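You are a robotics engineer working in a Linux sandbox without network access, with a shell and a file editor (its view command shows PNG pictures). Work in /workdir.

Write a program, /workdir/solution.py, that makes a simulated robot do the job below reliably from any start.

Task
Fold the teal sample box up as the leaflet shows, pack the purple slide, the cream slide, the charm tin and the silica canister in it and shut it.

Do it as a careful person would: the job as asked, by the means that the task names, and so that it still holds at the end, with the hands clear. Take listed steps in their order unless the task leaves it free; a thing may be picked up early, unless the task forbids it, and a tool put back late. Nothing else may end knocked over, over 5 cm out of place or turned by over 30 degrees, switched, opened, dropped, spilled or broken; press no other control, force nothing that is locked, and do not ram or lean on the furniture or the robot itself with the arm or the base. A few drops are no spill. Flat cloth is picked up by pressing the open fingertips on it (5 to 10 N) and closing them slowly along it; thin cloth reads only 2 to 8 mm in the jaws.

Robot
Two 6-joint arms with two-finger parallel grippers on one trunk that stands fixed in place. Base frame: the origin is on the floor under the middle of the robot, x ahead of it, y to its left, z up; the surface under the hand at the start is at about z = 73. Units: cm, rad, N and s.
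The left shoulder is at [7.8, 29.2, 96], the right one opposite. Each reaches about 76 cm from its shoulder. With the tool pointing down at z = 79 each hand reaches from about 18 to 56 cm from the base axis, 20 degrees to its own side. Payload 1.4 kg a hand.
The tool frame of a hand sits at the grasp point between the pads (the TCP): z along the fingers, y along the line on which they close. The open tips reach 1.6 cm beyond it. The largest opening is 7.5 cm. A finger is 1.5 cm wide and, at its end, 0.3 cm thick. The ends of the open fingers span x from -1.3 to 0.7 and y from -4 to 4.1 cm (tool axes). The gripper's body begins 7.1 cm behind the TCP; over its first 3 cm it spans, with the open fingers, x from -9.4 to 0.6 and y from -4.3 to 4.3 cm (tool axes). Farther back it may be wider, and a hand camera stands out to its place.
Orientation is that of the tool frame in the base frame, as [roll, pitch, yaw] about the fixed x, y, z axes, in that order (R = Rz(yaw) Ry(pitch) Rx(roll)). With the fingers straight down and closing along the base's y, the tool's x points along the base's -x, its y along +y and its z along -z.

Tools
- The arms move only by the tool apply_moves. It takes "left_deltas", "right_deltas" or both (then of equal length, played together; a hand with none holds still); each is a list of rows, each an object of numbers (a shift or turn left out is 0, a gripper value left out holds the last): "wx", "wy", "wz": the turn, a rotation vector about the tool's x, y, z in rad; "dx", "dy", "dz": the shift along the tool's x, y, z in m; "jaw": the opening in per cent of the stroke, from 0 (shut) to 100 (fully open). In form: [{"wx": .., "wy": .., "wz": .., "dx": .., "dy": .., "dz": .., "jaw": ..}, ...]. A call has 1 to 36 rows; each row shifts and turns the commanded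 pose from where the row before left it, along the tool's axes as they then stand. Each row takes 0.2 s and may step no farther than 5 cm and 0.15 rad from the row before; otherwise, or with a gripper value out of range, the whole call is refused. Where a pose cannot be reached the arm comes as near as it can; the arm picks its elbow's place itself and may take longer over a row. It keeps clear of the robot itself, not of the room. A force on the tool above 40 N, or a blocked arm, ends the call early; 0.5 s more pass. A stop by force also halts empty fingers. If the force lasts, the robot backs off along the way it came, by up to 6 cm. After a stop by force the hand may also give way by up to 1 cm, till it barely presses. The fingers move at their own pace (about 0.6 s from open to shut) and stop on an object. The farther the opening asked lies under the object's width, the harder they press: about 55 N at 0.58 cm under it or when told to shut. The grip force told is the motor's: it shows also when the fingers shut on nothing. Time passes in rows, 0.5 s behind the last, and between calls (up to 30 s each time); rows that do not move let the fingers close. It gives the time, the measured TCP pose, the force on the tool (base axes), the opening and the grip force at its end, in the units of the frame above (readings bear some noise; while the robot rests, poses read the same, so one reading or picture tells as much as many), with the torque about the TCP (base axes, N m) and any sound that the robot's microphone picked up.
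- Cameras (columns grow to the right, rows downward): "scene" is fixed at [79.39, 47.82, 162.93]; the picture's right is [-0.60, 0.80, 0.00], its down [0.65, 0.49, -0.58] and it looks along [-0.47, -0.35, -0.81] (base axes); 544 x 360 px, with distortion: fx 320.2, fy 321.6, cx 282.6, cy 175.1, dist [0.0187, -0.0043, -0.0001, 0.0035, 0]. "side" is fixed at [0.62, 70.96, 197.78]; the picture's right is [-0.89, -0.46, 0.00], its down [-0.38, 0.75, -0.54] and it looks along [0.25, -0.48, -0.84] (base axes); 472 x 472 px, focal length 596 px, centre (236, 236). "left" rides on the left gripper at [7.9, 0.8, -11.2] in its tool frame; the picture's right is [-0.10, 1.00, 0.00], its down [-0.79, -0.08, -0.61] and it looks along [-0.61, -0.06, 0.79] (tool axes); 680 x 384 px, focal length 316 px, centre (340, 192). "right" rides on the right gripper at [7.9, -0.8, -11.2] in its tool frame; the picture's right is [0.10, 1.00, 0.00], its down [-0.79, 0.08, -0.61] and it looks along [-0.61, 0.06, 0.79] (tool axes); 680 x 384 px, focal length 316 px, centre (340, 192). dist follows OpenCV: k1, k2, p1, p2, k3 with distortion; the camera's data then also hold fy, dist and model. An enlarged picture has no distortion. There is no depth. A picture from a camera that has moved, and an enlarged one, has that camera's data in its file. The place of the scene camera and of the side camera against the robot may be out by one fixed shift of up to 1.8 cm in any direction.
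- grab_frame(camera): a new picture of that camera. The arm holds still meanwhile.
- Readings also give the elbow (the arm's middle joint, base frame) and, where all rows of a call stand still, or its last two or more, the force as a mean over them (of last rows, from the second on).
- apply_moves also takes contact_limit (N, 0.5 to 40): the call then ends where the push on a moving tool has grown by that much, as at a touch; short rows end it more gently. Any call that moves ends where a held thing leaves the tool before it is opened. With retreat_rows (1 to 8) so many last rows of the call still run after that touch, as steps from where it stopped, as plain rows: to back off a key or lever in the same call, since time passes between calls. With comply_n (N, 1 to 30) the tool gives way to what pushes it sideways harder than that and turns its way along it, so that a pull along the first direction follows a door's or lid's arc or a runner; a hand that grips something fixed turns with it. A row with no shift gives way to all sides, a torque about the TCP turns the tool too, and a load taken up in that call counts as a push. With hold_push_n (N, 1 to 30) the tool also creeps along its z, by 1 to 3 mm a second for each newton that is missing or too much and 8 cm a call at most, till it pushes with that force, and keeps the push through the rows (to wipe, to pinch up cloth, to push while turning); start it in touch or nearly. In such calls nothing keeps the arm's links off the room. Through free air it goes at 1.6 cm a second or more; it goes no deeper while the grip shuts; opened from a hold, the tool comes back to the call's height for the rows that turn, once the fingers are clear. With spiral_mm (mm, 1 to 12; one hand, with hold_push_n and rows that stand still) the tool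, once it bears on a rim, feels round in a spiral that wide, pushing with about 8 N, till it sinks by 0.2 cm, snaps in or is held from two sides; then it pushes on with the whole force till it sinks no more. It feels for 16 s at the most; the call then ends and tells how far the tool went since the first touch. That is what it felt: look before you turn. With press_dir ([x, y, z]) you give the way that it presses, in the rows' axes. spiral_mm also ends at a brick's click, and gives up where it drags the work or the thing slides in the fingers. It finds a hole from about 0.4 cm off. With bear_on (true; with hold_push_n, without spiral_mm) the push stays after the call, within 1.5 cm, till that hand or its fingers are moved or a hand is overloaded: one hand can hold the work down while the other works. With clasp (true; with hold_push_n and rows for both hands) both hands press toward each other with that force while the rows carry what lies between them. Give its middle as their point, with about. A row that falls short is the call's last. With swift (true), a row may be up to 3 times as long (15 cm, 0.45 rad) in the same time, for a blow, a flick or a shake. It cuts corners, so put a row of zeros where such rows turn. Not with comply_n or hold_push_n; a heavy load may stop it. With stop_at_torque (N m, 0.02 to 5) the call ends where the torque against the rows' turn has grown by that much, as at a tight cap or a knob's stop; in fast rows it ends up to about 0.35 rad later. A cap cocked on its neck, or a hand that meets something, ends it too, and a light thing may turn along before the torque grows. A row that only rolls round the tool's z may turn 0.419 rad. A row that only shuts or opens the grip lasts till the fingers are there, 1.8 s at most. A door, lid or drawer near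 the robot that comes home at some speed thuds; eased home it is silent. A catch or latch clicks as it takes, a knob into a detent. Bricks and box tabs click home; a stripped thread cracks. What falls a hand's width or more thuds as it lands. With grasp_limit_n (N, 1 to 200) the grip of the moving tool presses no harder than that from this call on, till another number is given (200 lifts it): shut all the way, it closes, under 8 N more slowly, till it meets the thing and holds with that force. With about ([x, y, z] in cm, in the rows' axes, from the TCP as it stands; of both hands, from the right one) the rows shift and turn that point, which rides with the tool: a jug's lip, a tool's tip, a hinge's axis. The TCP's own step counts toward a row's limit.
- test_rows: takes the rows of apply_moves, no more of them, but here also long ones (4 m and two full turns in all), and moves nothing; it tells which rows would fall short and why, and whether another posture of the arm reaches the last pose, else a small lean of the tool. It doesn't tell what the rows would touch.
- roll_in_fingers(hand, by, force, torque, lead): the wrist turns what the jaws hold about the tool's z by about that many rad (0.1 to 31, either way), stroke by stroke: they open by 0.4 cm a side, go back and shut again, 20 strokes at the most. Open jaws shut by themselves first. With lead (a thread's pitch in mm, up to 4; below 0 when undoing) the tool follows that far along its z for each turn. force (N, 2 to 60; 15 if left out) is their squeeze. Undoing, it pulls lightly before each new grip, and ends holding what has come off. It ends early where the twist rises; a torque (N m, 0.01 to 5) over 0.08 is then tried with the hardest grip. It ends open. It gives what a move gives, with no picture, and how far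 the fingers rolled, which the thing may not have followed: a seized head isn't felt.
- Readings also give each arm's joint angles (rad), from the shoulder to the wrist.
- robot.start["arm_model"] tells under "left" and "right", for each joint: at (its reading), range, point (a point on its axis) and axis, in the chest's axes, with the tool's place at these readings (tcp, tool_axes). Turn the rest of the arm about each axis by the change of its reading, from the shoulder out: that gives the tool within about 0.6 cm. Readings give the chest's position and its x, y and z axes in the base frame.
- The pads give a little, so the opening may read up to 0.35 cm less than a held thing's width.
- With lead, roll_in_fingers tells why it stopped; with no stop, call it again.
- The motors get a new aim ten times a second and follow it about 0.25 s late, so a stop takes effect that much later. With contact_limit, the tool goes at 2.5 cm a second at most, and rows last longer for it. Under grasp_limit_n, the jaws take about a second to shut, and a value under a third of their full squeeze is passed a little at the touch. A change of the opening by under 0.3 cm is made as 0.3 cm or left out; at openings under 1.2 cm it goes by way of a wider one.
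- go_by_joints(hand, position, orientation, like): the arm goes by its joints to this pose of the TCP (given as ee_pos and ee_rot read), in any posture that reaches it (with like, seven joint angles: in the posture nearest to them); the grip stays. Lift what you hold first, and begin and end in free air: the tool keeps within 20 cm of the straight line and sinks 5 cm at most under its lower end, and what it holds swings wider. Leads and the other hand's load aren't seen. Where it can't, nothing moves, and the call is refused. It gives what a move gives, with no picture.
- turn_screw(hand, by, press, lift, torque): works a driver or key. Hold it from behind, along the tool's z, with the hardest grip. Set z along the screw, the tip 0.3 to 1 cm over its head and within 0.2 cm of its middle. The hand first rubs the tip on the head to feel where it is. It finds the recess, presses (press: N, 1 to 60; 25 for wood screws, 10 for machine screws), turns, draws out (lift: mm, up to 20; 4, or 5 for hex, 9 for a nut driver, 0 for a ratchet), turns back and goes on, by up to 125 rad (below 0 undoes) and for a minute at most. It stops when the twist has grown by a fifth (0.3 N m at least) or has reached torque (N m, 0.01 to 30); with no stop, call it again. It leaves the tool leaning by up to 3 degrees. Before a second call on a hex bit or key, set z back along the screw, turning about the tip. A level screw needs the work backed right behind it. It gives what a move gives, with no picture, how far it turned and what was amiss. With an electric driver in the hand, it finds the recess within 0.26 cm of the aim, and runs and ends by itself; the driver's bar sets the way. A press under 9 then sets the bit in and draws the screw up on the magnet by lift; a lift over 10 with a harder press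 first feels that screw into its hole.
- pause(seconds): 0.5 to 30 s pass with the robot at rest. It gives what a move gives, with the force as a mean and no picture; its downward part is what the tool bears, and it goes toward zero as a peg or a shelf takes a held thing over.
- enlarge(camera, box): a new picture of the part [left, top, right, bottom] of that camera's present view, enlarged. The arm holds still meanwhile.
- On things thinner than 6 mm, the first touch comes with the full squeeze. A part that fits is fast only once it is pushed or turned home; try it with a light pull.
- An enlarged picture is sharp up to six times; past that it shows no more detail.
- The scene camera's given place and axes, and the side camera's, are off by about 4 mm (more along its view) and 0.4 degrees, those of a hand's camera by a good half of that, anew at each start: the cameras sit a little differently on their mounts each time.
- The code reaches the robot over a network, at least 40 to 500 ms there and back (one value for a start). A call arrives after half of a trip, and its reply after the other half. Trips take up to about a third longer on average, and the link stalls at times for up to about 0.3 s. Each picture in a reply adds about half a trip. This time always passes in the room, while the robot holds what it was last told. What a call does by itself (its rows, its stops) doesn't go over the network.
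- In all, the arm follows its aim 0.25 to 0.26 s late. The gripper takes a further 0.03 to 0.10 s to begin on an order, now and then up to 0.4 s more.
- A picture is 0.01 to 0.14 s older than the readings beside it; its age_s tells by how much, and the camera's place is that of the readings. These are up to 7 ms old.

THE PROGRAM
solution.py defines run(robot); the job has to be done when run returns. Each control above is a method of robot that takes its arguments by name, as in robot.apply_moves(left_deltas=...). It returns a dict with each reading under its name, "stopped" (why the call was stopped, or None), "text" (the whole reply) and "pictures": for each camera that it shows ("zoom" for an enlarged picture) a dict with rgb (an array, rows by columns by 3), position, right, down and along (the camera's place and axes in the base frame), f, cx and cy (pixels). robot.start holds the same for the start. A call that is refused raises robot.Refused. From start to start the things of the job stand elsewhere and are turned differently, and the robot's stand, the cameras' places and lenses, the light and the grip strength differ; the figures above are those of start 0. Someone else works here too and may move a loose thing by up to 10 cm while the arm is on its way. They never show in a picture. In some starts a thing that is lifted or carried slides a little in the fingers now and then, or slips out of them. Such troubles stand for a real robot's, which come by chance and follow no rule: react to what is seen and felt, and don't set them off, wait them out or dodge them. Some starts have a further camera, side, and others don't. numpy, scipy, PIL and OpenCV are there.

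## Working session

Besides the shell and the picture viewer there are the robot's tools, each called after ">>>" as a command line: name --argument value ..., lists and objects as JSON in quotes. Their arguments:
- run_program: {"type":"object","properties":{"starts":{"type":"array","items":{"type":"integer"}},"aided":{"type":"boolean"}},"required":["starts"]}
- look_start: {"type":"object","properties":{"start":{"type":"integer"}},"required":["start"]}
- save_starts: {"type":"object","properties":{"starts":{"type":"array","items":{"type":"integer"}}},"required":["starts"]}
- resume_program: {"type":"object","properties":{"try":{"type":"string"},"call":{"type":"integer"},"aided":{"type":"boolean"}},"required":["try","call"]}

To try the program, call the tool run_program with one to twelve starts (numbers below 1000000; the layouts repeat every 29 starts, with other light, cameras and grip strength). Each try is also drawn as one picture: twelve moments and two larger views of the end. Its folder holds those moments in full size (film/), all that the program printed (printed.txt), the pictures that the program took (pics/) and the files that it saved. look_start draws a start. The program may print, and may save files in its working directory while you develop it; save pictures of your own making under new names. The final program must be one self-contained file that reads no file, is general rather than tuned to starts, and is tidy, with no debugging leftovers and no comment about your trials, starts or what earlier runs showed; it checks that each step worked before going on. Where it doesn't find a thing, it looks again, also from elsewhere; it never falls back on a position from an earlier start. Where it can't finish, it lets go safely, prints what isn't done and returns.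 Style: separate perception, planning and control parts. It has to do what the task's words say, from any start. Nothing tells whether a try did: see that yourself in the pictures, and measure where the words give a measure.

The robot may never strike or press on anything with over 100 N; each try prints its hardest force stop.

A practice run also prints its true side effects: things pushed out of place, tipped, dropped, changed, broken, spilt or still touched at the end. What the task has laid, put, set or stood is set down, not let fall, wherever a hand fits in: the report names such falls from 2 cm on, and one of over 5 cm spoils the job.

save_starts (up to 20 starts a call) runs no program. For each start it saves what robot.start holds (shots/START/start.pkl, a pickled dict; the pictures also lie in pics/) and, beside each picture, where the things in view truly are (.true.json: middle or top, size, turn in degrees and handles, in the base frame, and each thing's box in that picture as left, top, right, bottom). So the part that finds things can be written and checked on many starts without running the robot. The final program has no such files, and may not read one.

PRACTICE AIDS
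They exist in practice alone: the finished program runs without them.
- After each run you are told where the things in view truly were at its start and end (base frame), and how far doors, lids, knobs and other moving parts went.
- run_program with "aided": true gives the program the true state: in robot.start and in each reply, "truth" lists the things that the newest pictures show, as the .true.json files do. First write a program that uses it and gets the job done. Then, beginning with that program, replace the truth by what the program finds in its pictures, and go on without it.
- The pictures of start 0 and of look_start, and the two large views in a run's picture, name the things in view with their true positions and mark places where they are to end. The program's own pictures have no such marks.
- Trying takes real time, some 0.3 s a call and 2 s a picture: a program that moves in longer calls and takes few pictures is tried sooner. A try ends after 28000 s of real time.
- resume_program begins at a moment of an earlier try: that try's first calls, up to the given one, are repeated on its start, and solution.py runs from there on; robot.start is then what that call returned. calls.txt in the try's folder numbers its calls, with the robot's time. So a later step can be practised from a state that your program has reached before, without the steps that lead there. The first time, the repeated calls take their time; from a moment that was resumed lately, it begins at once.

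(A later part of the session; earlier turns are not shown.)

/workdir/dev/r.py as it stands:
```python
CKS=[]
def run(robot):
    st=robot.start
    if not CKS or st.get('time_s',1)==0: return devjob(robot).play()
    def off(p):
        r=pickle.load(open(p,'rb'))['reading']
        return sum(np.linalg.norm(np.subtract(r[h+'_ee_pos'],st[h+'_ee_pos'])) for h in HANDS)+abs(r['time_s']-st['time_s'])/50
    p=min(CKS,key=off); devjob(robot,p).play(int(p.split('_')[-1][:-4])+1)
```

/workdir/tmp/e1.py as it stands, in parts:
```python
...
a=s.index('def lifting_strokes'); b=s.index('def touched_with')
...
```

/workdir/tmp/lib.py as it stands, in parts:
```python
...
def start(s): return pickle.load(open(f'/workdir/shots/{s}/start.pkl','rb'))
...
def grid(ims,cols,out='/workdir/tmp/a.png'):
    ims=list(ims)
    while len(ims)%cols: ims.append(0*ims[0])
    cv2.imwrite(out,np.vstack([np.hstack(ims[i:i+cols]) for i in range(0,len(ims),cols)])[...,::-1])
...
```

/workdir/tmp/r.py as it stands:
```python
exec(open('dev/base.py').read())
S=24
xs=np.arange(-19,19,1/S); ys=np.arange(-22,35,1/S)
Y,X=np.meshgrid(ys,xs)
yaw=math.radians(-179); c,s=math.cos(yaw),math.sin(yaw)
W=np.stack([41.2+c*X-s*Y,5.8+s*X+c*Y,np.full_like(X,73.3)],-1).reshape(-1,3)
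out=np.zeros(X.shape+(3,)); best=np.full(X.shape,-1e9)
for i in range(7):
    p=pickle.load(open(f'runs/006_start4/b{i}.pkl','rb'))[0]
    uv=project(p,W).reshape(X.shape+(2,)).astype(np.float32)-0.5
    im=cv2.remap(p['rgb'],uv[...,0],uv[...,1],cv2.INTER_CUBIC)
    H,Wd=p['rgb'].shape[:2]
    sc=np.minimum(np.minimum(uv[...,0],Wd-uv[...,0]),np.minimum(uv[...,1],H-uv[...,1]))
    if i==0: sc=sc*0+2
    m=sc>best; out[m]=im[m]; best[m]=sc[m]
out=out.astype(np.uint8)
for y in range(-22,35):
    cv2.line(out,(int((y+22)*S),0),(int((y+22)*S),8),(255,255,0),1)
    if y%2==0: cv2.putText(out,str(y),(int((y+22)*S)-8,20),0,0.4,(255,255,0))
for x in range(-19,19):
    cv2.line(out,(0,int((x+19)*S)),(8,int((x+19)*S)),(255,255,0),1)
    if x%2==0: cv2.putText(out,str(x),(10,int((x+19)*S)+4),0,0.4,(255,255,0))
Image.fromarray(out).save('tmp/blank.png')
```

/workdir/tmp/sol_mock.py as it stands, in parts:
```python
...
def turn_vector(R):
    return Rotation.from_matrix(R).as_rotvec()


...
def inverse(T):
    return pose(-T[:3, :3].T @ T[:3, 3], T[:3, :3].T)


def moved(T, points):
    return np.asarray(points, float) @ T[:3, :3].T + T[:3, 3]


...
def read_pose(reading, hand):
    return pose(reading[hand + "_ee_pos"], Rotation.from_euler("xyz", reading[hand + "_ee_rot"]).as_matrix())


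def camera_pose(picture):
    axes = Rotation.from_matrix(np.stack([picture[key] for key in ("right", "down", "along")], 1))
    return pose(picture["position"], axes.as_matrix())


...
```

```bash
cd /workdir && cat src/e_worker.py src/f_task.py
```

```text
# ======================================================================================================
# Control: strokes made with an eye on the box and the samples
# ======================================================================================================

SIDES = dict(zip(HANDS, (1, -1)))
PARKED = {hand: pose((30, 36 * s, 98), tool_axes(-EZ, -EX)) for hand, s in SIDES.items()}
OVERLOOKS = [((30, 14, 102), (0.15, 0, -1), (-1, 0, 0)), ((44, 16, 104), (0.45, -0.35, -1), (0.3, 1, 0)),
             ((36, 8, 90), (0.2, -0.3, -1), (-1, -0.6, 0)), ((46, 26, 104), (0.5, 0.2, -1), (-0.2, -1, 0)),
             ((50, 34, 98), (0.4, 0, -1), (-1, 0, 0)), ((30, 26, 102), (0, 0, -1), (0, -1, 0)),
             ((30, 36, 98), (0, 0, -1), (-1, 0, 0))]
PATCHES = lifted(list(itertools.product((68, 52, 36), (-10, -30, -50, 10, 30, 50))), TABLE)


class Unreachable(Unfinished):
    """No stroke of the kind can be made."""


class Worker:
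    def __init__(self, robot):
        self.belief = Belief(robot.start)
        self.arms = Arms(robot, self.belief)
        self.view = self.table = None
        self.samples = {}
        self.other_shapes = []
        self.tried = []

    @property
    def box(self):
        return self.belief.box

    @property
    def obstacles(self):
        fixed = self.table.obstacles if self.table else np.zeros((0, 3))
        return np.vstack([fixed, *(thing.cloud() for thing in (*self.samples.values(), *self.other_shapes))])

    # Free air

    def route(self, hand, start, goal):
        idle = Aim(self.arms.tool(other(hand)), self.arms.openings[other(hand)])
        things = np.vstack([self.box.cloud(), self.obstacles, hand_points(idle)])
        return route(self.belief.arms[hand], start, goal, things, 7 if self.arms.carrying[hand] else 3)

    def go(self, hand, aim):
        self.arms.travel(hand, self.route(hand, self.arms.tool(hand), aim.pose), aim)

    def park(self, *hands):
        for hand in hands:
            if gap(self.arms.tool(hand), PARKED[hand])[0] > 3:
                self.go(hand, Aim(PARKED[hand], FULL_OPENING))

    def withdraw(self):
        """Lets go of any card and takes both hands away, the higher one first."""
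        for hand in sorted(HANDS, key=lambda hand: -self.arms.tool(hand)[2, 3]):
            tool, opening = self.arms.tool(hand), min(self.arms.openings[hand] + 1.2, FULL_OPENING)
            for aim in (Aim(tool, opening, wait=3), Aim(self.route(hand, tool, PARKED[hand])[0], opening)):
                with contextlib.suppress(Stopped):
                    self.arms.follow(hand, [aim])
            with contextlib.suppress(Stopped):
                self.park(hand)

    # Choosing strokes

    def path(self, strokes, most, back=True):
        """The poses of one hand's strokes, with the ways to them and back, thinned out."""
        hand = strokes[0].hand
        last, aims = self.arms.tool(hand), []
        for stroke in strokes:
            aims += [Aim(T, 0) for T in self.route(hand, last, stroke.aims[0].pose)[:-1]] + stroke.aims
            last = aims[-1].pose
        aims += [Aim(T, 0) for T in self.route(hand, last, PARKED[hand]) if back]
        poses = self.belief.arms[hand].tool(commanded_joints(self.belief, hand, aims)[0])
        return list(poses[np.unique(np.linspace(0, len(poses) - 1, most).round().astype(int))])

    def first_allowed(self, plans):
        """The first plan, a row of strokes for one hand, that the robot can follow with the other hand parked."""
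        for strokes in plans[:12]:
            self.park(other(strokes[0].hand))
            if self.arms.allows({strokes[0].hand: self.path(strokes, 34)}):
                return strokes
        raise Unreachable("a hand cannot get there")

    def choose(self, strokes):
        return self.first_allowed([[stroke] for stroke in ranked(self.belief, strokes, self.obstacles, 12)])[0]

    def choose_held(self, strokes, holding):
        self.park(*HANDS)
        for stroke, hold in itertools.islice(best_pairs(self.belief, strokes, holding, self.obstacles), 25):
            self.arms.set_fingers(stroke.hand, stroke.widest)
            if self.arms.allows({hold.hand: self.path([hold], 8, False), stroke.hand: self.path([stroke], 28)}):
                return stroke, hold
        raise Unreachable("the two hands cannot get there together")

    # Making strokes

    def begin(self, stroke):
        """Takes a hand to its stroke, looks once more, and returns the aims moved to where the box is."""
        planned = stroke.aims[0].box.place
        self.go(stroke.hand, stroke.aims[0])
        lost = not self.look(stroke.hand) and (mismatch(self.view, self.box) > (0.25, 0.6)).any()
        distance, angle = gap(planned, self.box.place)
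        if lost or distance > 3.5 or angle > 0.2:
            raise Stopped("the box has moved")
        return displaced(stroke, self.box.place @ inverse(planned)).aims

    def varied(self, strokes):
        """The strokes, with less merit for those that are like one made before."""
        for stroke in strokes:
            stroke.merit -= 0.4 * sum(stroke.is_like(earlier) for earlier in self.tried)
            yield stroke

    def make(self, strokes):
        stroke = self.choose(self.varied(strokes))
        self.tried.append(stroke)
        self.arms.follow(stroke.hand, self.begin(stroke))

    def make_held(self, strokes, spots, press=20):
        """Makes a stroke while the other hand pins the box down at one of the spots."""
        spots = [spot for spot in spots if self.table.inset(self.box.point(*spot)) > 2.5]
        stroke, hold = self.choose_held(self.varied(strokes), lambda hand: holding_strokes(self.box, hand, spots, press))
        self.tried.append(stroke)
        pinning = self.begin(hold)
        self.arms.follow(hold.hand, pinning)
        self.arms.follow(stroke.hand, self.begin(stroke))
        self.park(stroke.hand)
        self.arms.follow(hold.hand, pinning[-2::-1])

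    # Looking

    def look(self, hand, anywhere=False):
        self.view = self.arms.view(hand)
        return self.belief.update(self.view, anywhere)

    def look_at(self, points, distances, liking, earlier):
        """Looks at some points from a side that is not among the earlier ones, and adds it to these."""
        def merits(lines):
            return liking(lines) - sum(2 * np.exp(8 * (lines @ line - 1)) for line in earlier)

        stroke = self.choose(viewing_strokes(self.belief, self.box, points, self.box.cloud()[::25], distances, merits))
        self.go(stroke.hand, stroke.aims[0])
        fit = self.look(stroke.hand)
        earlier.append(unit(self.view.pose[:3, 3] - points.mean(0)))
        return fit

    def inspect(self, before, expected, *watched):
        """Finds out where the box lies and how far the creases are folded that a move should have bent.

        It looks from one side after another till the watched creases are made out, as expected or as before.
        """
        expected, watched, earlier = dict(expected), list(watched), []
        self.other_shapes = [self.box.folded({name: before[name] + share * (expected[name] - before[name]) for name in expected})
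                             for share in (0, 0.33, 0.67, 1)]
        for guess, doubt in ((expected, 0), (expected, 0.3), (before, 0.3), (before, 0.3)) * 2:
            self.belief.loosen("place", (1, 1, 3))
            for name in expected:
                self.belief.expect({name: guess[name]}, 5 + doubt * abs(expected[name] - before[name]))
            box, name = self.box, watched[0] if watched else "base"
            fit = self.look_at(moved(box.frames[name], SURFACES[name][::3]), (22, 28), partial(telling, box, name), earlier)
            for name in [name for name in watched if fit and fit.shows(name) and (self.belief.spread(name) < 2.5 or len(earlier) > 1)]:
                watched.remove(name)
                del expected[name]
            if fit and not watched:
                self.other_shapes = []
                return
        raise Unfinished("the box cannot be made out")

    def survey(self):
        """Finds the blank, learns the arms' errors from it, maps the table and finds the samples."""
        views, found = [], False
        for hand in HANDS * 2:
            if found and len(views) >= 2 * len(OVERLOOKS):
                break
            self.park(other(hand))
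            for place, fingers, camera in np.array(OVERLOOKS) * (1, SIDES[hand], 1):
                self.go(hand, Aim(pose(place, tool_axes(fingers, camera)), FULL_OPENING))
                found = bool(self.look(hand, not found)) or found
                views.append(self.view)
        if not found:
            raise Unfinished("the box is not to be seen")
        for view in views:
            self.belief.locate(view)
        self.table = Table(views, self.box.cloud())
        for sample in SAMPLES:
            self.samples[sample.name] = self.sighted(views, sample) or self.search(sample, views)
        self.table = Table(views, np.vstack([thing.cloud() for thing in (self.box, *self.samples.values())]))

    def sighted(self, views, sample):
        others = [known for name, known in self.samples.items() if name != sample.name]
        return best_sighting(views, self.box, sample, lambda seen: (
            self.table.inset(seen.spine()).min() > -5 and all(known.room(seen.spine()) > 0 for known in others)))

    def search(self, sample, views):
        """Looks for a sample where it was last, then further and further from there; adds the views taken."""
        patches, earlier = PATCHES[self.table.inset(PATCHES) > -5], []
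        if sample.place is not None:
            last = sample.spine().mean(0)
            patches = [last] * 3 + sorted(patches, key=lambda patch: np.linalg.norm(patch - last))
        for i, patch in enumerate(patches):
            close = sample.place is not None and i < 2
            with contextlib.suppress(Unreachable):
                self.look_at(patch + BALL * (sample.radius + 4 * sample.is_slide if close else 9) * (1, 1, 0.3),
                             (20, 25) if close else (27, 32), lambda lines: 4 * lines[:, 2], earlier if close else [])
                views.append(self.view)
                if seen := self.sighted([self.view], sample):
                    return seen
        raise Unfinished(f"the {sample.name} is not to be seen")

    def find(self, name):
        self.samples[name] = self.search(self.samples[name], [])
        return self.samples[name]

    # Moving things

    def drag(self, goal):
        """Slides the box to a place with a fingertip of each hand."""
        box, rows = self.box, (-17 if self.box.angles["front"] < 20 else -2, 22)
        ends = []
        for hand, y in zip(HANDS, rows if box.direction(EY)[1] < 0 else rows[::-1]):
            spots = [(x, y) for x in (0, 4, -4, 7, -7)
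                     if min(self.table.inset(shape.point(x, y)) for shape in (box, box.at(goal))) > 2]
            ends.append(ranked(self.belief, dragging_strokes(box, hand, spots, goal), self.obstacles, 12))
        self.park(*HANDS)
        for pair in sorted(itertools.product(*ends), key=lambda pair: -pair[0].merit - pair[1].merit
                           - comfort(arm_room(self.belief, *pair), 7))[:12]:
            if self.arms.allows({stroke.hand: self.path([stroke], 18, False) for stroke in pair}):
                return self.arms.pass_through({stroke.hand: self.begin(stroke) for stroke in pair})
        raise Unreachable("the box cannot be slid")

    def holds_something(self, hand):
        return 1.5 < self.arms.openings[hand] < FULL_OPENING - 0.8

    def carry(self, sample, places, into_box):
        """Takes a sample to one of the places, if it can; where it then is remains to be seen."""
        del self.samples[sample.name]
        try:
            grasp, setting = self.first_allowed(best_carriages(self.belief, self.box, sample, places, self.obstacles))
            self.go(grasp.hand, grasp.aims[0])
            self.look(grasp.hand)
            if unit(self.view.pose[:3, 3] - sample.spine().mean(0))[2] > 0.6:
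                seen = self.sighted([self.view], sample)
                if not seen or np.linalg.norm(seen.spine() - sample.spine(), axis=1).max() > 2.5:
                    return
                grasp = displaced(grasp, flat_pose(*seen.place) @ inverse(flat_pose(*sample.place)))
            if self.take_up(grasp) and self.set_down(setting, into_box, grasp):
                sample = sample.at(place_of(setting.aims[2].pose @ inverse(grasp.aims[2].pose) @ flat_pose(*sample.place)))
        finally:
            self.arms.carrying = dict.fromkeys(HANDS, False)
            self.samples[sample.name] = sample

    def take_up(self, grasp):
        self.arms.follow(grasp.hand, grasp.aims[:4])
        self.arms.carrying[grasp.hand] = self.holds_something(grasp.hand)
        if not self.arms.carrying[grasp.hand]:
            self.arms.follow(grasp.hand, grasp.aims[2::-1])
            return False
        with contextlib.suppress(Stopped):
            self.arms.follow(grasp.hand, grasp.aims[4:])
        return self.holds_something(grasp.hand)

    def set_down(self, setting, into_box, grasp):
        """Returns whether the sample got there. If its way is barred twice, it goes back to where it was taken."""
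        hand = setting.hand
        for stroke in (setting, setting, replace(grasp, aims=grasp.aims[::-1])):
            with contextlib.suppress(Stopped):
                if into_box and stroke is setting:
                    aims = self.begin(stroke)
                else:
                    aims = stroke.aims
                    self.go(hand, aims[0])
                if self.holds_something(hand):
                    self.arms.follow(hand, aims)
                    return stroke is setting
            if not self.holds_something(hand) or self.arms.told_openings[hand] > 0:
                break
        raise Stopped("the sample has left the fingers")


# ======================================================================================================
# The task
# ======================================================================================================

TRIES = 4
PIN_SPOTS = list(itertools.product((-4, 0, 4), (-17, -11, -5, 5, 11, 17)))


class Job(Worker):
    """The leaflet's steps. Each is repeated till a look shows that it has worked."""

    def repeat(self, what, done, move, expected, *watched, failed=None):
        for _ in range(TRIES):
            before = self.box.angles
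            if done(before):
                return
            try:
                move()
            except Stopped:
                self.withdraw()
            self.inspect(before | (failed or {}), expected, *watched)
        if not done(self.box.angles):
            raise Unfinished(what)

    def bring(self, kinds, barred):
        """Slides the box to the station that suits some kinds of strokes best, unless they go about as well where it lies."""
        def worth(place):
            bests = [ranked(self.belief, kind(self.box.at(place)), self.obstacles, 6) for kind in kinds]
            return sum(best[0].merit if best else -6 for best in bests) - sum(3 for x in barred if abs(x - place[0]) < 1.2)

        def suits(enough, _=None):
            place = place_of(self.box.place)
            return abs(place[1] - places[0, 1]) < 3 and abs(wrapped(place[2] - places[0, 2])) < 5 and worth(place) > enough

        places = stations(self.box, self.table)
        if not suits(-0.6):
            worths = np.array([worth(place) for place in places])
            best = np.argmax(np.convolve(np.pad(worths, 1, "edge"), (1, 2, 1), "valid") - abs(places[:, 0] - 40.5) / 5)
            with contextlib.suppress(Unfinished):
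                self.repeat("the box cannot be slid", partial(suits, worths[best] - 0.5), lambda: self.drag(places[best]), {})

    def work(self, kind, spots=None, press=20, then=()):
        """Makes a stroke of some kind, at a place that suits it and those that then follow; spots are for pinning."""
        barred = []
        for last in (False, False, True):
            self.bring((kind, *then), barred)
            try:
                return self.make_held(kind(self.box), spots, press) if spots else self.make(kind(self.box))
            except Unreachable:
                if last:
                    raise
                barred.append(self.box.place[0, 3])

    def far_first(self, kind):
        return sorted((kind + "+", kind + "-"), key=lambda name: -self.box.crease(name)[0][0])

    def move_sample(self, name, places, done, into_box=False):
        for _ in range(TRIES + 1):
            sample = self.find(name)
            if done(sample):
                return
            try:
                self.carry(sample, places(sample), into_box)
            except Stopped:
                self.withdraw()
        if not done(self.find(name)):
            raise Unfinished(f"the {name} cannot be moved")

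    def put_aside(self, name, room):
        """Sets a sample down within easy reach, where it has this room."""
        sample = self.find(name)
        others = np.vstack([self.table.obstacles, self.box.cloud()]
                           + [known.cloud() for known in self.samples.values() if known is not sample])
        places = resting_places(self.belief, sample, self.table, others, room)
        self.move_sample(name, lambda _: places,
                         lambda seen: any(seen.distance(seen.at(place)) < 2.2 for _, place in places))

    def make_room(self):
        room = work_zone(self.box, stations(self.box, self.table))
        for name in list(self.samples):
            if room(self.samples[name]) < 0:
                self.put_aside(name, room)

    def sweep(self, name, spots, places, outermost=None, **how):
        """Folds a panel up. If it lies flat, its free edge is first raised far enough for a finger to get under it."""
        outermost = outermost or name
        bent = FRONT if name == "front" else [name]
        sweeps = partial(sweeping_strokes, name=name, places=places, outermost=outermost, **how)

        def lifts(box):
            return lifting_strokes(box, outermost, places) if self.table.inset(box.crease(outermost)[0]) > 1.5 else ()

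        self.repeat(f"the {outermost} cannot be raised", lambda now: sum(now[crease] for crease in bent) > 6.5,
                    lambda: self.work(lifts, then=[sweeps]), dict.fromkeys(bent, 10 / len(bent)), outermost)
        self.work(sweeps, spots)

    def fold_sides(self):
        for side in self.far_first("side"):
            self.repeat(f"the {side} wall does not stand", lambda now: now[side] > 84.5,
                        lambda: self.sweep(side, PIN_SPOTS, (-4.5, 0, 4.5), end=139, depth=1.2, presses=(10, 18, 25, 31)),
                        {side: 87} | dict.fromkeys(children(side), -14), side)

    def right_sides(self):
        for side in ("side+", "side-"):
            with contextlib.suppress(Unfinished):
                self.repeat("", lambda now: now[side] > 85,
                            lambda: self.work(partial(righting_strokes, side=side), PIN_SPOTS), {side: 88}, side)

    def fold_ears(self):
        for ear in [ear for side in self.far_first("side")[::-1] for ear in children(side)]:
            side = PANELS[ear].parent
            self.repeat(f"the {ear} does not stay in", lambda now: now[ear] > 87,
                        lambda: self.work(partial(ear_strokes, name=ear, end=174), PIN_SPOTS), {ear: 93, side: 85}, ear, side)
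        self.right_sides()

    def fold_front(self):
        spots = [(x, y) for x, y in PIN_SPOTS if y > 0]
        self.repeat("the front wall does not rise", lambda now: now["front"] > 28,
                    lambda: self.sweep("front", spots, (-1.5, 0, 1.5), "inner", end=92, depth=4.2, tilts=(55, 50, 45)),
                    {"front": 44, "top": 11, "inner": 3, "side+": 84, "side-": 84}, "front", "side+", "side-")
        self.right_sides()
        self.arms.clicks = 0
        self.repeat("the inner wall does not stay rolled in", lambda now: now["front"] > 82 and now["top"] + now["inner"] > 160,
                    lambda: self.work(rolling_strokes, spots),
                    {"front": 89.5, "top": 71, "inner": 108, "side+": 89, "side-": 89}, "front")
        self.belief.expect(dict.fromkeys(("front", "side+", "side-", "front ear+", "front ear-"), 89.7), 1)
        places = itertools.cycle((0, 4, -4))
        self.repeat("the tabs do not click home", lambda _: self.arms.clicks >= 2,
                    lambda: self.make(seating_strokes(self.box, next(places))), {"top": 78, "inner": 101})
        with contextlib.suppress(Stopped):
            self.make(pressing_strokes(self.box, -7.0, RIM + 0.3, 15, (*FRONT, "base")))
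        self.belief.expect({"front": 89.7, "top": 83, "inner": 96.5}, 1)

    def fold_lid(self):
        spots = list(itertools.product((-5, 0, 5), (11, 16, 21)))
        for wing in self.far_first("wing"):
            self.repeat(f"the {wing} does not stand", lambda now: now[wing] > 89,
                        lambda: self.sweep(wing, spots, (-1, 0, 1), end=172, depth=1.4), {wing: 94}, wing)
        spots = list(itertools.product((-7, -4, 4, 7), (16.5, 18.5)))
        self.repeat("the flap does not stay bent", lambda now: now["flap"] > 40,
                    lambda: self.sweep("flap", spots, (-3, 0, 3), end=104, depth=1.4), {"flap": 54}, "flap")
        floor = list(itertools.product((-4, 0, 4), (-4, -2, 0)))
        self.repeat("the back wall does not rise", lambda now: now["back"] > 24,
                    lambda: self.work(raising_strokes, floor, 12), {"back": 33, "lid": 2, "flap": 54}, "back")

    def pack(self, name):
        def packed(sample):
            return is_packed(self.box, sample)

        for last in (False, True):
            try:
                return self.move_sample(name, lambda sample: slot_places(self.box, sample), packed, True)
            except Unreachable:
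                if last:
                    raise
                self.put_aside(name, lambda sample: sample.room(self.box.cloud()) - 6)

    def over_flap(self, hand):
        """Takes a hand over the lid's front corner, looks there, and returns the aims that tuck the flap in."""
        self.arms.set_fingers(hand, 5.8)
        tucks = ranked(self.belief, tucking_strokes(self.box, hand), self.obstacles)
        tuck = next((tuck for tuck in tucks if self.arms.allows({hand: self.path([tuck], 30, False)})), None)
        if not tuck:
            raise Unreachable("the flap cannot be reached")
        above = tuck.aims[0]
        self.go(hand, replace(above, pose=shifted(above.pose, 10 * self.box.direction(-EY))))
        self.arms.follow(hand, [replace(above, wait=2)])
        self.look(hand)
        return min(tucking_strokes(self.box, hand), key=lambda tuck: np.dot(gap(tuck.aims[0].pose, above.pose), (1, 20))).aims

    def tuck(self):
        """One hand pushes the lid half way over and then backs the wall; the other guides the flap in."""
        stroke, hold = self.choose_held(shutting_strokes(self.box), lambda hand: rim_holding_strokes(self.box, hand))
        pusher, tucker = stroke.hand, hold.hand
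        pinning = self.begin(hold)
        self.arms.follow(tucker, pinning)
        pushing = self.begin(stroke)
        self.arms.follow(pusher, pushing)
        self.arms.follow(tucker, pinning[-2::-1])
        self.belief.expect({"back": 90}, 1.5)
        self.belief.expect({"lid": 52, "flap": self.box.angles["flap"]}, 4)
        tucking = self.over_flap(tucker)
        going, backing = backing_aims(self.box, pushing[-1], tucking[3:])
        self.arms.follow(tucker, tucking[:3])
        self.arms.follow(pusher, going)
        self.arms.pass_through({tucker: tucking[3:], pusher: backing})
        self.arms.follow(pusher, [raised(backing[-1], 8)])

    def shut(self):
        self.samples.clear()
        self.repeat("the flap is not tucked in", lambda now: now["back"] + now["lid"] > 162, self.tuck,
                    {"back": 87, "lid": 82, "flap": 93}, "lid", failed={"back": 49, "lid": 41, "flap": 62})
        self.repeat("the lid is not down", lambda now: now["back"] + now["lid"] > 177, lambda: self.make(
            pressing_strokes(self.box, -3, self.box.point(0, 24, 0, "lid")[2] - TABLE, 10, (*LID, *FRONT))),
            {"back": 88, "lid": 93}, "lid")

    def steps(self):
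        return [("finding the things", self.survey), ("making room", self.make_room),
                ("the side walls", self.fold_sides), ("the ears", self.fold_ears), ("the front wall", self.fold_front),
                ("the lid", self.fold_lid), *((f"packing the {s.name}", partial(self.pack, s.name)) for s in SAMPLES),
                ("shutting the box", self.shut)]


def run(robot):
    job = Job(robot)
    steps = job.steps()
    try:
        while steps:
            steps[0][1]()
            steps.pop(0)
        job.park(*HANDS)
        print("The box is folded, packed and shut.")
    except (Unfinished, Stopped, robot.Refused) as trouble:
        job.withdraw()
        print(f"Stopped: {trouble}. Not done: {', '.join(name for name, _ in steps)}.")
```

```bash
cd /workdir && cat dev/go.sh tmp/ed.py && wc dev/dbg.py tmp/lib.py && cat dev/dbg.py && cat tmp/lib.py && ls runs | tail -12
```

```text
#!/bin/bash
# go.sh [RUN_START:STEP | RUN_START:cCALL ...]: dev build that runs from the start, or resumes from whichever of these checkpoints matches
cd /workdir; l=""
for a in "$@"; do r=${a%%_*}; s=${a#*_}; d=/workdir/runs/$(printf %03d $r)_start${s%%:*}; k=${a##*:}; f=$(ls $d/ck_$k.pkl $d/ck_${k}_*.pkl 2>/dev/null | head -1); l="$l'$f',"; echo $f $(grep " CK $k\$" $d/log.txt); done
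sed "s#^CKS=.*#CKS=[$l]#" dev/full.py > dev/r.py; ./mk.sh dev/r.py
def sub(f,a,b,n=1):
    s=open(f).read(); assert s.count(a)>=1,(f,a); open(f,'w').write(s.replace(a,b) if n==0 else s.replace(a,b,n))
G,P,C,K,W,T=('/workdir/src/'+x+'.py' for x in('a_geometry','b_perception','c_planning','d_control','e_worker','f_task')); D='/workdir/dev/dbg.py'
  175   855 12871 dev/dbg.py
   30   144  2078 tmp/lib.py
  205   999 14949 total


# ---------------------------------------------------------------- development only
import pickle, sys, time, os, traceback
np.set_printoptions(precision=2, suppress=True, linewidth=200)
TRUE_NAMES={'front':'front wall','top':'wall top','inner':'inner wall','back':'back wall','lid':'lid','flap':'lid flap','side+':'right side','side-':'left side','front ear+':'right front ear','front ear-':'left front ear','back ear+':'right back ear','back ear-':'left back ear','wing+':'right lid wing','wing-':'left lid wing'}
def short(n): return ''.join(w[0] for w in n[:-1].split())+n[-1] if n[-1] in '+-' else n
def f1(v): return '['+' '.join(f'{x:.1f}' for x in v)+']'
def f2(v): return '['+' '.join(f'{x:.2f}' for x in v)+']'
MUTE=set(); LOUD=False; CHEAT=False
class Spy:
    """wraps the robot: counts calls, keeps the truth, logs"""
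    def __init__(s,robot,n=0):
        s.r=robot; s.start=robot.start; s.n=n; s.truth={}; s.fresh=set(); s.log=open('log.txt','w'); s.see(robot.start); s.Refused=robot.Refused; s.views=[]; s.mute=MUTE
    def see(s,r):
        if r.get('truth'):
            t={t['name'].replace('teal sample box','').strip() or 'box':t for t in r['truth']}; s.truth.update(t); s.fresh=set(t)
    def __getattr__(s,name):
        def call(**kw):
            r=getattr(s.r,name)(**kw); s.n+=1; s.see(r)
            if name=='test_rows': s.log.write(f"{s.n} test {[ (k,v[:150]) for k,v in r.items() if 'short' in k]}\n")
            elif name!='grab_frame' and name!='enlarge':
                snd=[l for l in r['text'].split('\n') if 'sound' in l.lower() or 'heard' in l.lower() or 'click' in l.lower()]
                if 'out of reach' in r['text']: snd+=[re.sub(r'[\[\]]','',l)[:300] for l in r['text'].split('\n') if 'out of reach' in l]
                s.log.write(f"{s.n} {name} {[k for k in kw]} {r['stopped']} {snd} {s.line()}\n")
                if LOUD and (snd or r['stopped']): print('   call',s.n,r['stopped'],snd)
                if LOUD and 'out of reach' in r['text']: print('   call',s.n,[l[:400] for l in r['text'].split('\n') if 'out of reach' in l])
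            s.log.flush(); return r
        return call
    def angles(s): return {k:s.truth[v]['now'] for k,v in TRUE_NAMES.items() if v in s.truth}
    def place(s): b=s.truth['box']; return [b['centre'][0],b['centre'][1],b['yaw']]
    def line(s):
        if 'box' not in s.truth: return ''
        b=s.truth['box']
        return f1(s.place())+(f" t{b['tilt']}" if b['tilt'] else '')+' '+' '.join(f"{short(k)}={a:.0f}"+('' if TRUE_NAMES[k] in s.fresh else '?') for k,a in s.angles().items() if abs(a)>0.5 and k not in s.mute)
def cheat(belief,spy):
    belief.forget(belief.slots['place'],(.04,.04,.3),spy.place()); belief.expect(spy.angles(),0.5)
def drawn(view,box,k=1):
    im=cv2.resize(view.rgb,None,fx=k,fy=k,interpolation=cv2.INTER_CUBIC)
    for c in cv2.findContours(view.hidden,cv2.RETR_LIST,cv2.CHAIN_APPROX_SIMPLE)[0]: cv2.polylines(im,[c*k],True,(90,90,255),1)
    for n,p in PANELS.items():
        X=moved(box.frames[n],lifted(p.outline,CARD/2))
        for a,b in zip(X,np.roll(X,-1,0)):
            if view.local(a)[2]>2 and view.local(b)[2]>2:
                cv2.line(im,*[tuple(int(t) for t in np.round(((view.pixels(q)+.5)*k-.5)*8)) for q in(a,b)],(255,255,0),1,cv2.LINE_AA,3)
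    return im
def save_png(name,im): cv2.imwrite(name,im[...,::-1])
def dump_state(spy,belief,arms,name,extra=None):
    st=dict(spy.start); st['pictures']={h:{k:v for k,v in st['pictures'][h].items() if k!='rgb'} for h in HANDS}
    pickle.dump(dict(n=spy.n,start=st,mean=belief.mean,cov=belief.cov,last=belief.last_joints,cmd=arms.commands,told=arms.told_openings,grips=arms.grips,reading={k:v for k,v in arms.reading.items() if k!='pictures'},truth=spy.truth,extra=extra),open(f'ck_{name}.pkl','wb'))
    if name!=str(name) or name[0]!='c': spy.log.write(f'{spy.n} CK {name}\n')
def load_state(robot,path):
    d=pickle.load(open(path,'rb')); spy=Spy(robot,d['n']); spy.start=d['start']; spy.truth=d['truth']|spy.truth
    belief=Belief(d['start']); belief.mean,belief.cov,belief.last_joints=d['mean'],d['cov'],d['last']
    arms=Arms(spy,belief); arms.take(d['reading']); arms.commands,arms.told_openings,arms.grips=d['cmd'],d['told'],d['grips']
    return spy,belief,arms,d['extra']
def desc(s,box=None):
    T=s.aims[min(2,len(s.aims)-1)].pose
    if box: T=inverse(box.place)@T
    return f"{s.hand} m={s.merit:.2f} p={f1(T[:3,3])} z={f2(T[:3,2])} x={f2(T[:3,0])}"
class DevJob(Job):
    def setup(s,robot,ck=None):
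        if ck:
            s.spy,s.belief,s.arms,extra=load_state(robot,ck); s.view=s.table=None; s.samples={}; s.other_shapes=[]; s.tried=[]
            if extra:
                s.table=Table.__new__(Table); s.table.__dict__.update(extra['table'])
                s.samples={x.name:x.at(extra['samples'][x.name]) for x in SAMPLES if x.name in extra['samples']}
                s.belief.cameras=extra['cameras']; s.arms.clicks=extra.get('clicks',0)
        else:
            s.spy=Spy(robot); Job.__init__(s,s.spy)
        s.tally=[]; return s
    def note(s,*a): s.spy.log.write(f"{s.spy.n} ## "+' '.join(map(str,a))+'\n'); s.spy.log.flush()
    def repeat(s,what,done,move,expected,*watched,**kw):
        n=[0]
        def counted():
            n[0]+=1; s.note('TRY',what,watched,n[0]); s.ck(f'c{s.spy.n}_{getattr(s,"step",1)-1}')
            try: move()
            except Stopped as e: s.note('STOPPED',e); s.tally.append('!'+str(e)[:60]); raise
        try: Job.repeat(s,what,done,counted,expected,*watched,**kw)
        finally:
            if n[0]: s.tally.append((short(watched[0]) if watched else what.split()[1])+(f"={s.box.angles[watched[0]]:.0f}" if watched else '')+(f'x{n[0]}' if n[0]>1 else ''))
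    def drag(s,goal): s.note('DRAG',f1(place_of(s.box.place)),f1(goal)); Job.drag(s,goal)
    def begin(s,stroke): s.note('BEGIN',desc(stroke,stroke.aims[0].box)); return Job.begin(s,stroke)
    def carry(s,sample,places,into_box):
        s.note('CARRY',sample.name,f1(sample.place),into_box); s.tally.append(sample.name[:4]+('>box' if into_box else '>table'))
        try: Job.carry(s,sample,places,into_box)
        except Stopped as e: s.note('STOPPED',e); s.tally.append('!'+str(e)[:60]); raise
        except Unreachable as e: s.tally.append('(no way)'); raise
    def take_up(s,g):
        s.note('GRASP',desc(g)); r=Job.take_up(s,g); s.note('HELD',r,s.arms.openings[g.hand]); return r
    def sighted(s,views,sample):
        r=Job.sighted(s,views,sample); t=s.spy.truth.get(sample.name)
        s.note('SIGHT',sample.name,r and f1(r.place),t and f1([*t['centre'],t['yaw'],t['tilt']])); return r
    def items(s):
        B=inverse(flat_pose(*s.spy.place())) if 'box' in s.spy.truth else np.eye(4)
        return ' '.join(f"{x.name[:4]}{f1(moved(B,s.spy.truth[x.name]['centre']))}"+(f"t{s.spy.truth[x.name]['tilt']}" if s.spy.truth[x.name]['tilt'] else '') for x in SAMPLES if x.name in s.spy.truth)
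    def play(s,a=0,b=99):
        for i,(name,step) in list(enumerate(s.steps()))[a:b]:
            t=time.time(); s.note('STEP',name); s.tally=[]; s.step=i
            try: step()
            except (Unfinished,Stopped) as e:
                print('FAIL',name,s.spy.n,e,*s.tally,s.spy.line()); s.withdraw(); return False
            except Exception: print('CRASH',name,s.spy.n,traceback.format_exc()[-900:]); return False
            if s.tally or i==0: print(i,f'c{s.spy.n}',*s.tally,*([f1(place_of(s.table.frame))] if i==0 else []))
            s.ck(i)
        s.park(*HANDS); print('END',s.spy.line(),s.items()); return True
    def look(s,hand,*a,**k):
        pre=copy.deepcopy((s.belief.mean,s.belief.cov,s.belief.last_joints)); fit=Job.look(s,hand,*a,**k); v=s.view
        e=s.belief['place']-s.spy.place() if 'box' in s.spy.truth else np.zeros(3); e[2]=wrapped(e[2])
        t=s.spy.angles(); bad=' '.join(f"{short(n)}{s.box.angles[n]:.0f}/{t[n]:.0f}" for n in t if TRUE_NAMES[n] in s.spy.fresh and abs(t[n]-s.box.angles[n])>3)
        s.spy.log.write(f"{s.spy.n} LOOK {hand} {fit.share() if fit else -1:.2f} n{fit.fitting.sum() if fit else 0} err{f1(e)} {bad}\n")
        cv2.imwrite(f'v{s.spy.n:03d}_{hand}.jpg',drawn(v,s.box)[...,::-1])
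        pickle.dump((v.camera,v.told,v.focal,v.centre,v.rgb,v.joints,v.openings,s.spy.truth,s.spy.fresh,s.belief.mean,pre),open(f'v{s.spy.n:03d}_{hand}.vw','wb'))
        if CHEAT:
            wrong={n:t[n] for n in t if TRUE_NAMES[n] in s.spy.fresh and abs(t[n]-s.box.angles[n])>max(4,2*s.belief.spread(n))}
            if wrong: s.belief.expect(wrong,1); s.tally.append('~'+','.join(short(n) for n in wrong)+f'@{s.spy.n}')
        return fit
    def sync(s,tag=''):
        s.spy.grab_frame(camera='scene'); print(tag,s.spy.n,s.spy.line())
    def ck(s,name): dump_state(s.spy,s.belief,s.arms,name,dict(table=s.table.__dict__,samples={k:v.place for k,v in s.samples.items()},cameras=s.belief.cameras,clicks=s.arms.clicks) if s.table else None)
    def say(s,tag,h):
        M=inverse(s.box.place)@s.arms.tool(h); w=s.arms.openings[h]; r=s.arms.reading
        print(tag,*[f1(moved(M,(-.45,sg*w/2,1.6))) for sg in(1,-1)],'w',w,'F',np.round(s.box.place[:3,:3].T@r.get(h+'_mean force',r[h+'_ft_force']),0),s.spy.line())
def devjob(robot,ck=None): return DevJob.__new__(DevJob).setup(robot,ck)
_take=Arms.take
def _logged_take(s,r):
    _take(s,r)
    if hasattr(s,'commands') and isinstance(s.robot,Spy):
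        s.robot.log.write('      '+' | '.join(f"{h[0]} gap {gap(s.commands[h],s.poses[h])[0]:.1f} {np.degrees(gap(s.commands[h],s.poses[h])[1]):.0f}d F{f1(r.get(h+'_mean force',r[h+'_ft_force']))} w{s.openings[h]}" for h in HANDS)+'\n')
Arms.take=_logged_take
def stepwise(j,hand,aims,tag=''):
    for i,a in enumerate(aims):
        try: j.arms.follow(hand,[a])
        except Stopped as e: print('STOP',i,e); j.say(f'{tag}{i}',hand); return False
        j.say(f'{tag}{i} g{gap(j.arms.commands[hand],j.arms.poses[hand])[0]:.1f}',hand)
    return True
_trail=Arms.trailing
def _logged_trail(s,hand,aim):
    r=_trail(s,hand,aim); s.robot.log.write(f'      feel push {np.linalg.norm(aim.push):.1f} lag {r[0]:.2f} give {r[1]:.2f}\n'); return r
Arms.trailing=_logged_trail
def steps(j,st,aims,names):
    orig=j.arms.pass_through; k=[0]
    def pt(d):
        (hand,batch),=d.items()
        for a in batch:
            orig({hand:[a]}); t=j.spy.angles(); M=inverse(j.box.place)@j.arms.tool(hand); w=j.arms.openings[hand]
            print(k[0],*[round(a.box.angles[n]) for n in names[:3]],'|',*[round(t[n]) for n in names],f1((moved(M,a.at)-moved(inverse(j.box.place)@a.pose,a.at))),f'w{w:.1f} G{j.arms.reading[hand+"_grasp_force"]:.0f} P{np.linalg.norm(a.push):.1f} g{gap(j.arms.commands[hand],j.arms.poses[hand])[0]:.1f}'); k[0]+=1
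    j.arms.pass_through=pt
    try: j.arms.follow(st.hand,aims)
    finally: del j.arms.pass_through
def offjob(ck):
    class R: start={}; Refused=Exception
    os.makedirs('/workdir/tmp/mock',exist_ok=True); ck=os.path.abspath(ck); here=os.getcwd(); os.chdir('/workdir/tmp/mock'); j=devjob(R(),ck); os.chdir(here); return j
def why(j,strokes,n=6):
    out=[]
    for s in strokes:
        s.joints,m,strain=commanded_joints(j.belief,s.hand,s.aims)
        ms=j.belief.arms[s.hand].solve(np.array([a.pose for a in s.aims]))[1]
        cs=[clearance(replace(s,aims=[a]),j.obstacles) for a in s.aims] if m>0 else [-9]
        out.append((min(m,.05)+min(min(cs),.5)/100,f"{desc(s,j.box)} margin {m:.2f}@{ms.argmin()} strain {strain:.2f} clear {min(cs):.1f}@{np.argmin(cs)}"))
    for _,l in sorted(out,reverse=True)[:n]: print(l)
def midjob(robot,run,ck,vw,n):
    """resume in the middle of a step: table and samples from a checkpoint, belief from before a look, arms at rest"""
    j=devjob(robot,f'/workdir/runs/{run}/ck_{ck}.pkl'); v=pickle.load(open(f'/workdir/runs/{run}/{vw}.vw','rb'))
    j.belief.mean,j.belief.cov,j.belief.last_joints=v[-1]; j.spy.truth=v[7]|{}; j.spy.see(robot.start); j.spy.n=n
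    j.arms.take(robot.start); j.arms.commands=dict(j.arms.poses); j.arms.told_openings=dict(j.arms.openings); j.arms.grips=dict.fromkeys(HANDS,0)
    return j
def measured(j,hand,tag=''):
    """fingertips in the box's frame as a picture shows them, with the joints free"""
    b=copy.deepcopy(j.belief); v=j.arms.view(hand); b.expect(j.spy.angles(),1); b.carry_play(hand,v.joints[hand]); b.loosen((hand,'play'),np.radians([1]*6))
    b.locate(v); hide_arms(v,b); fit=max((b.fit(v,b.mean,(30,20,12,8,8,5,3)[k:]) for k in(0,2,3)),key=Fit.score); b.mean=fit.mean; b.locate(v)
    cv2.imwrite(f'm{j.spy.n:03d}.jpg',drawn(v,b.box)[...,::-1]); w=j.arms.openings[hand]
    def tips(bb):
        M=inverse(bb.box.place)@bb.arms[hand].tool(bb.actual(hand,v.joints[hand])); return ' '.join(f2(moved(M,(lowest_corner(M[:3,:3]),sg*w/2,1.6))) for sg in(1,-1))
    print(tag,j.spy.n,f'{fit.share():.2f}','seen',tips(b),'read',tips(j.belief),'w',w,flush=True)
import sys,glob,pickle,time
exec(''.join(open(f).read() for f in sorted(glob.glob('/workdir/src/[a-z]_*.py'))+['/workdir/dev/dbg.py']))
def start(s): return pickle.load(open(f'/workdir/shots/{s}/start.pkl','rb'))
sys.path.insert(0,'/workdir/tmp'); from lay import truth as true_things
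def load(f):
    cam,told,focal,centre,rgb,joints,openings,truth,fresh,mean,*pre=pickle.load(open(f,'rb'))
    v=View(cam,dict(rgb=rgb,f=focal,cx=centre[0]+.5,cy=centre[1]+.5,position=told[:3,3],right=told[:3,0],down=told[:3,1],along=told[:3,2]),joints,openings)
    v.pre=pre[0] if pre else None
    return v,truth,fresh,mean
def views(folder,own=True):
    """views located with the belief at the time (own) or after the survey"""
    ck=pickle.load(open(folder+'/ck_survey.pkl','rb')); b=Belief(start(0)); b.arms={h:Kinematics(ck['start'],h) for h in HANDS}; out=[]
    for f in sorted(glob.glob(folder+'/v*.vw')):
        v,t,fr,mean=load(f); v.n=int(f.split('/v')[-1][:3]); b.mean=(mean if own or v.n>ck['n'] else ck['mean']).copy(); b.last_joints=dict(v.joints); b.locate(v); hide_arms(v,b); v.truth=t; v.box=b.box; v.survey=v.n<=ck['n']; out.append(v)
    return out
def grid(ims,cols,out='/workdir/tmp/a.png'):
    ims=list(ims)
    while len(ims)%cols: ims.append(0*ims[0])
    cv2.imwrite(out,np.vstack([np.hstack(ims[i:i+cols]) for i in range(0,len(ims),cols)])[...,::-1])
def replay(f):
    """belief before this view, and the view"""
    import os
    j=offjob(sorted(glob.glob(os.path.dirname(f)+'/ck_*.pkl') or ['/workdir/runs/084_start4/ck_0.pkl'])[0]); v,t,fr,mean=load(f); b=j.belief
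    if v.pre: b.mean,b.cov,b.last_joints=v.pre
    else: b.mean=mean
    v.truth=t; v.true={k:t[n]['now'] for k,n in TRUE_NAMES.items() if n in t}; return b,v
def marked(v,box,k=2,reach=3):
    im=cv2.resize(v.rgb,None,fx=k,fy=k,interpolation=cv2.INTER_CUBIC); e=outline(v,box); o,f=edge_offsets(v,e,reach)
    for p,oo,ff in zip(v.pixels(e.points),o,f): cv2.circle(im,tuple(int(t) for t in (p+.5)*k),2,(0,255,0) if ff and abs(oo)<1.6 else (255,255,0) if ff else (255,0,0),-1)
    return im
095_start1
095_start3
095_start9
096_start1
097_start1
097_start2
097_start3
097_start9
098_start0
098_start1
098_start3
098_start7
```

```bash
cd /workdir && cat tmp/f1.py; cat > tmp/f2.py <<'E'
exec(open('/workdir/tmp/lib.py').read())
ims=[]
for s,h in((0,'left'),(1,'left'),(3,'right'),(9,'right')):
    st=start(s); p=st['pictures'][h]; print(s,h,p['f'],p['cx'],p['cy'],p.get('dist'),p['rgb'].shape)
    ims.append(p['rgb'])
grid(ims,2)
E
python3 tmp/f2.py
```

```text
exec(open('/workdir/tmp/lib.py').read())
ims=[]
for n,h in((0,'left'),(1,'left'),(3,'right'),(9,'right')):
    st=start(n); p=st['pictures'][h]; M=inverse(read_pose(st,h))@camera_pose(p); print(n,h,f2(M[:3,3]),f2(M[:3,2]),p['f'],p['cx'],p['cy'],p['rgb'].shape,st[h+'_gripper_width'],'dist' in p)
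    ims.append(cv2.resize(p['rgb'][110:384,90:590],None,fx=1.5,fy=1.5,interpolation=cv2.INTER_CUBIC))
grid(ims,2)
0 left 316.5 340.0 192.0 None (384, 680, 3)
1 left 316.5 340.0 192.0 None (384, 680, 3)
3 right 316.5 340.0 192.0 None (384, 680, 3)
9 right 316.5 340.0 192.0 None (384, 680, 3)
```

View /workdir/tmp/a.png

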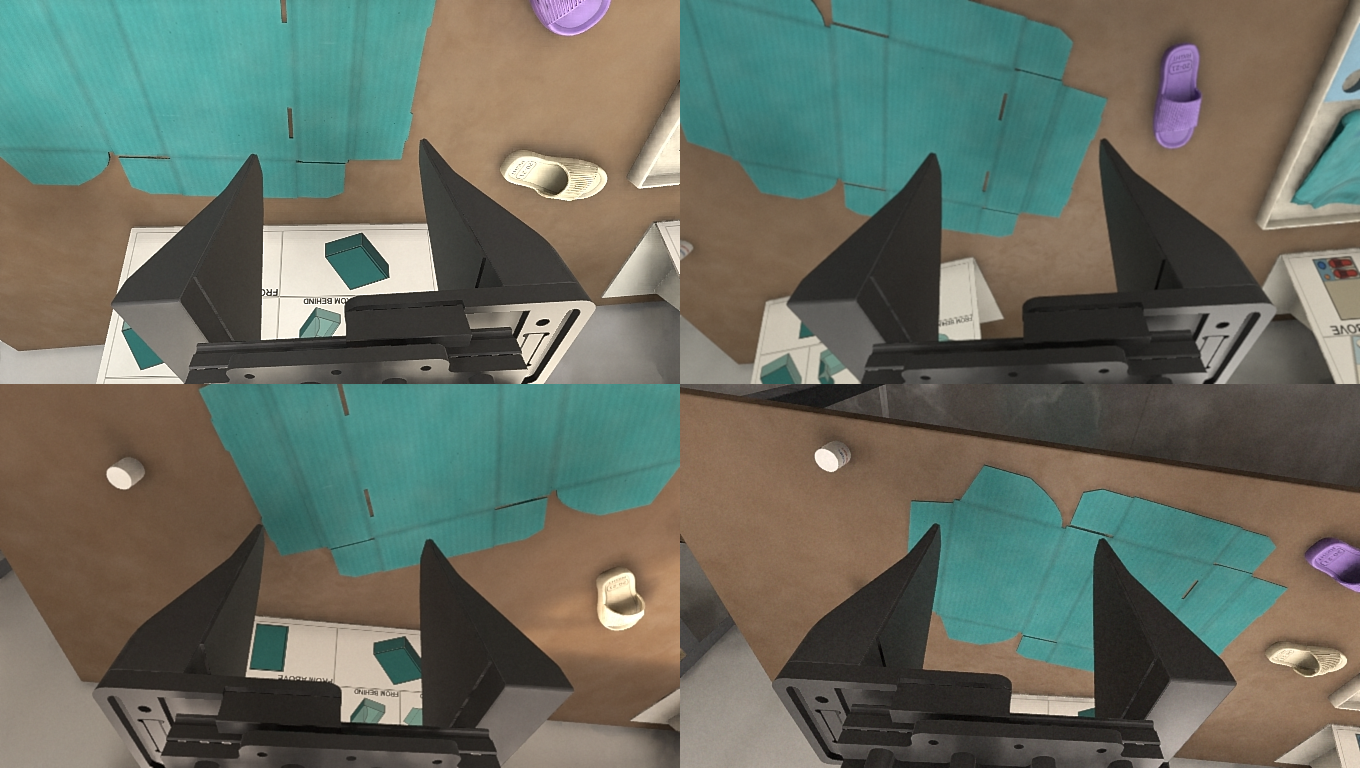

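```bash
cd /workdir && cat > tmp/f3.py <<'E'
exec(open('/workdir/tmp/lib.py').read())
def tip(rgb,u0,v0):
    g=rgb.astype(np.float32).max(-1); k=8
    w=cv2.resize(g[v0-14:v0+22,u0-16:u0+16],None,fx=k,fy=k,interpolation=cv2.INTER_CUBIC)
    dark=np.percentile(w[-40:],8); bg=np.median(w[:40])
    m=(w<(dark+bg)/2).astype(np.uint8); n,l=cv2.connectedComponents(m); lab=np.bincount(l[-1][l[-1]>0]).argmax(); m=l==lab
    ys,xs=np.nonzero(m); t=ys.min(); sel=ys<t+12
    return np.array([(xs[sel].mean()+.5)/k-.5+u0-16,(t+.5)/k-.5+v0-14]),bg-dark
for h,pts in(('left',((254,153),(424,139))),('right',((260,140),(428,155)))):
    rows=[]
    for s in range(40):
        st=start(s); p=st['pictures'][h]; M=inverse(read_pose(st,h))@camera_pose(p)
        try: a,b=[tip(p['rgb'],*q) for q in pts]
        except Exception as e: print(s,'fail'); continue
        w=st[h+'_gripper_width']
        loc=moved(inverse(M),[(-0.1,-w/2-.15,1.6),(-0.1,w/2+.15,1.6)]); px=loc[:,:2]/loc[:,2:]*p['f']+(p['cx']-.5,p['cy']-.5)
        rows.append(np.r_[M[:3,3],np.degrees(turn_vector(M[:3,:3])),a[0],b[0],px.ravel(),p['f'],w,min(a[1],b[1])])
    R=np.array(rows); print(h,'mean',R.mean(0)); print('std',R.std(0))
    for i in range(4): print(' corr seen/told',i,np.corrcoef(R[:,6+i],R[:,10+i])[0,1].round(2),'resid',(R[:,6+i]-R[:,10+i]).std().round(2))
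    print(R[:6,6:14])
E
python3 tmp/f3.py
```

```text
left mean [  7.96   0.77 -11.24 -28.45 -31.36  91.77 254.23 156.21 425.35 141.57 259.83 167.74 422.46 154.18 316.5    7.5   94.44]
std [ 0.13  0.12  0.02  0.07  0.06  0.07  4.57  3.13  4.14  3.35  2.57  2.35  2.54  2.42  0.    0.01 21.2 ]
 corr seen/told 0 0.02 resid 5.19
 corr seen/told 1 0.23 resid 3.46
 corr seen/told 2 -0.13 resid 5.14
 corr seen/told 3 0.31 resid 3.46
[[252.95 153.44 423.8  138.06 260.57 164.6  424.61 150.89]
 [251.78 152.31 423.72 138.06 260.92 169.79 422.81 156.  ]
 [254.66 156.69 423.03 141.94 256.79 164.14 420.6  150.45]
 [260.1  155.56 434.52 140.44 256.6  166.63 419.96 153.07]
 [249.66 155.81 420.18 140.19 261.99 168.93 423.83 155.43]
 [257.36 151.56 424.4  136.69 259.54 165.69 422.88 152.01]]
right mean [  7.95  -0.77 -11.22 -30.58 -27.72  81.11 253.1  140.75 423.47 155.46 256.44 154.07 419.3  167.59 316.5    7.5   60.68]
std [ 0.07  0.06  0.02  0.06  0.06  0.07  3.71  3.66  3.44  3.46  1.37  1.26  1.33  1.22  0.    0.01 24.24]
 corr seen/told 0 0.09 resid 3.84
 corr seen/told 1 -0.34 resid 4.26
 corr seen/told 2 0.17 resid 3.47
 corr seen/told 3 -0.3 resid 4.0
[[246.33 145.31 420.54 159.94 256.48 155.29 418.85 168.76]
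 [249.   142.69 418.31 157.56 255.36 153.35 418.78 166.64]
 [255.51 141.56 424.31 155.44 258.9  155.49 421.14 169.02]
 [259.23 139.56 429.13 154.56 257.7  153.4  420.4  167.14]
 [253.26 140.19 425.68 155.44 254.78 153.45 417.77 167.34]
 [254.44 142.31 419.01 157.31 257.35 155.84 419.42 169.15]]
```

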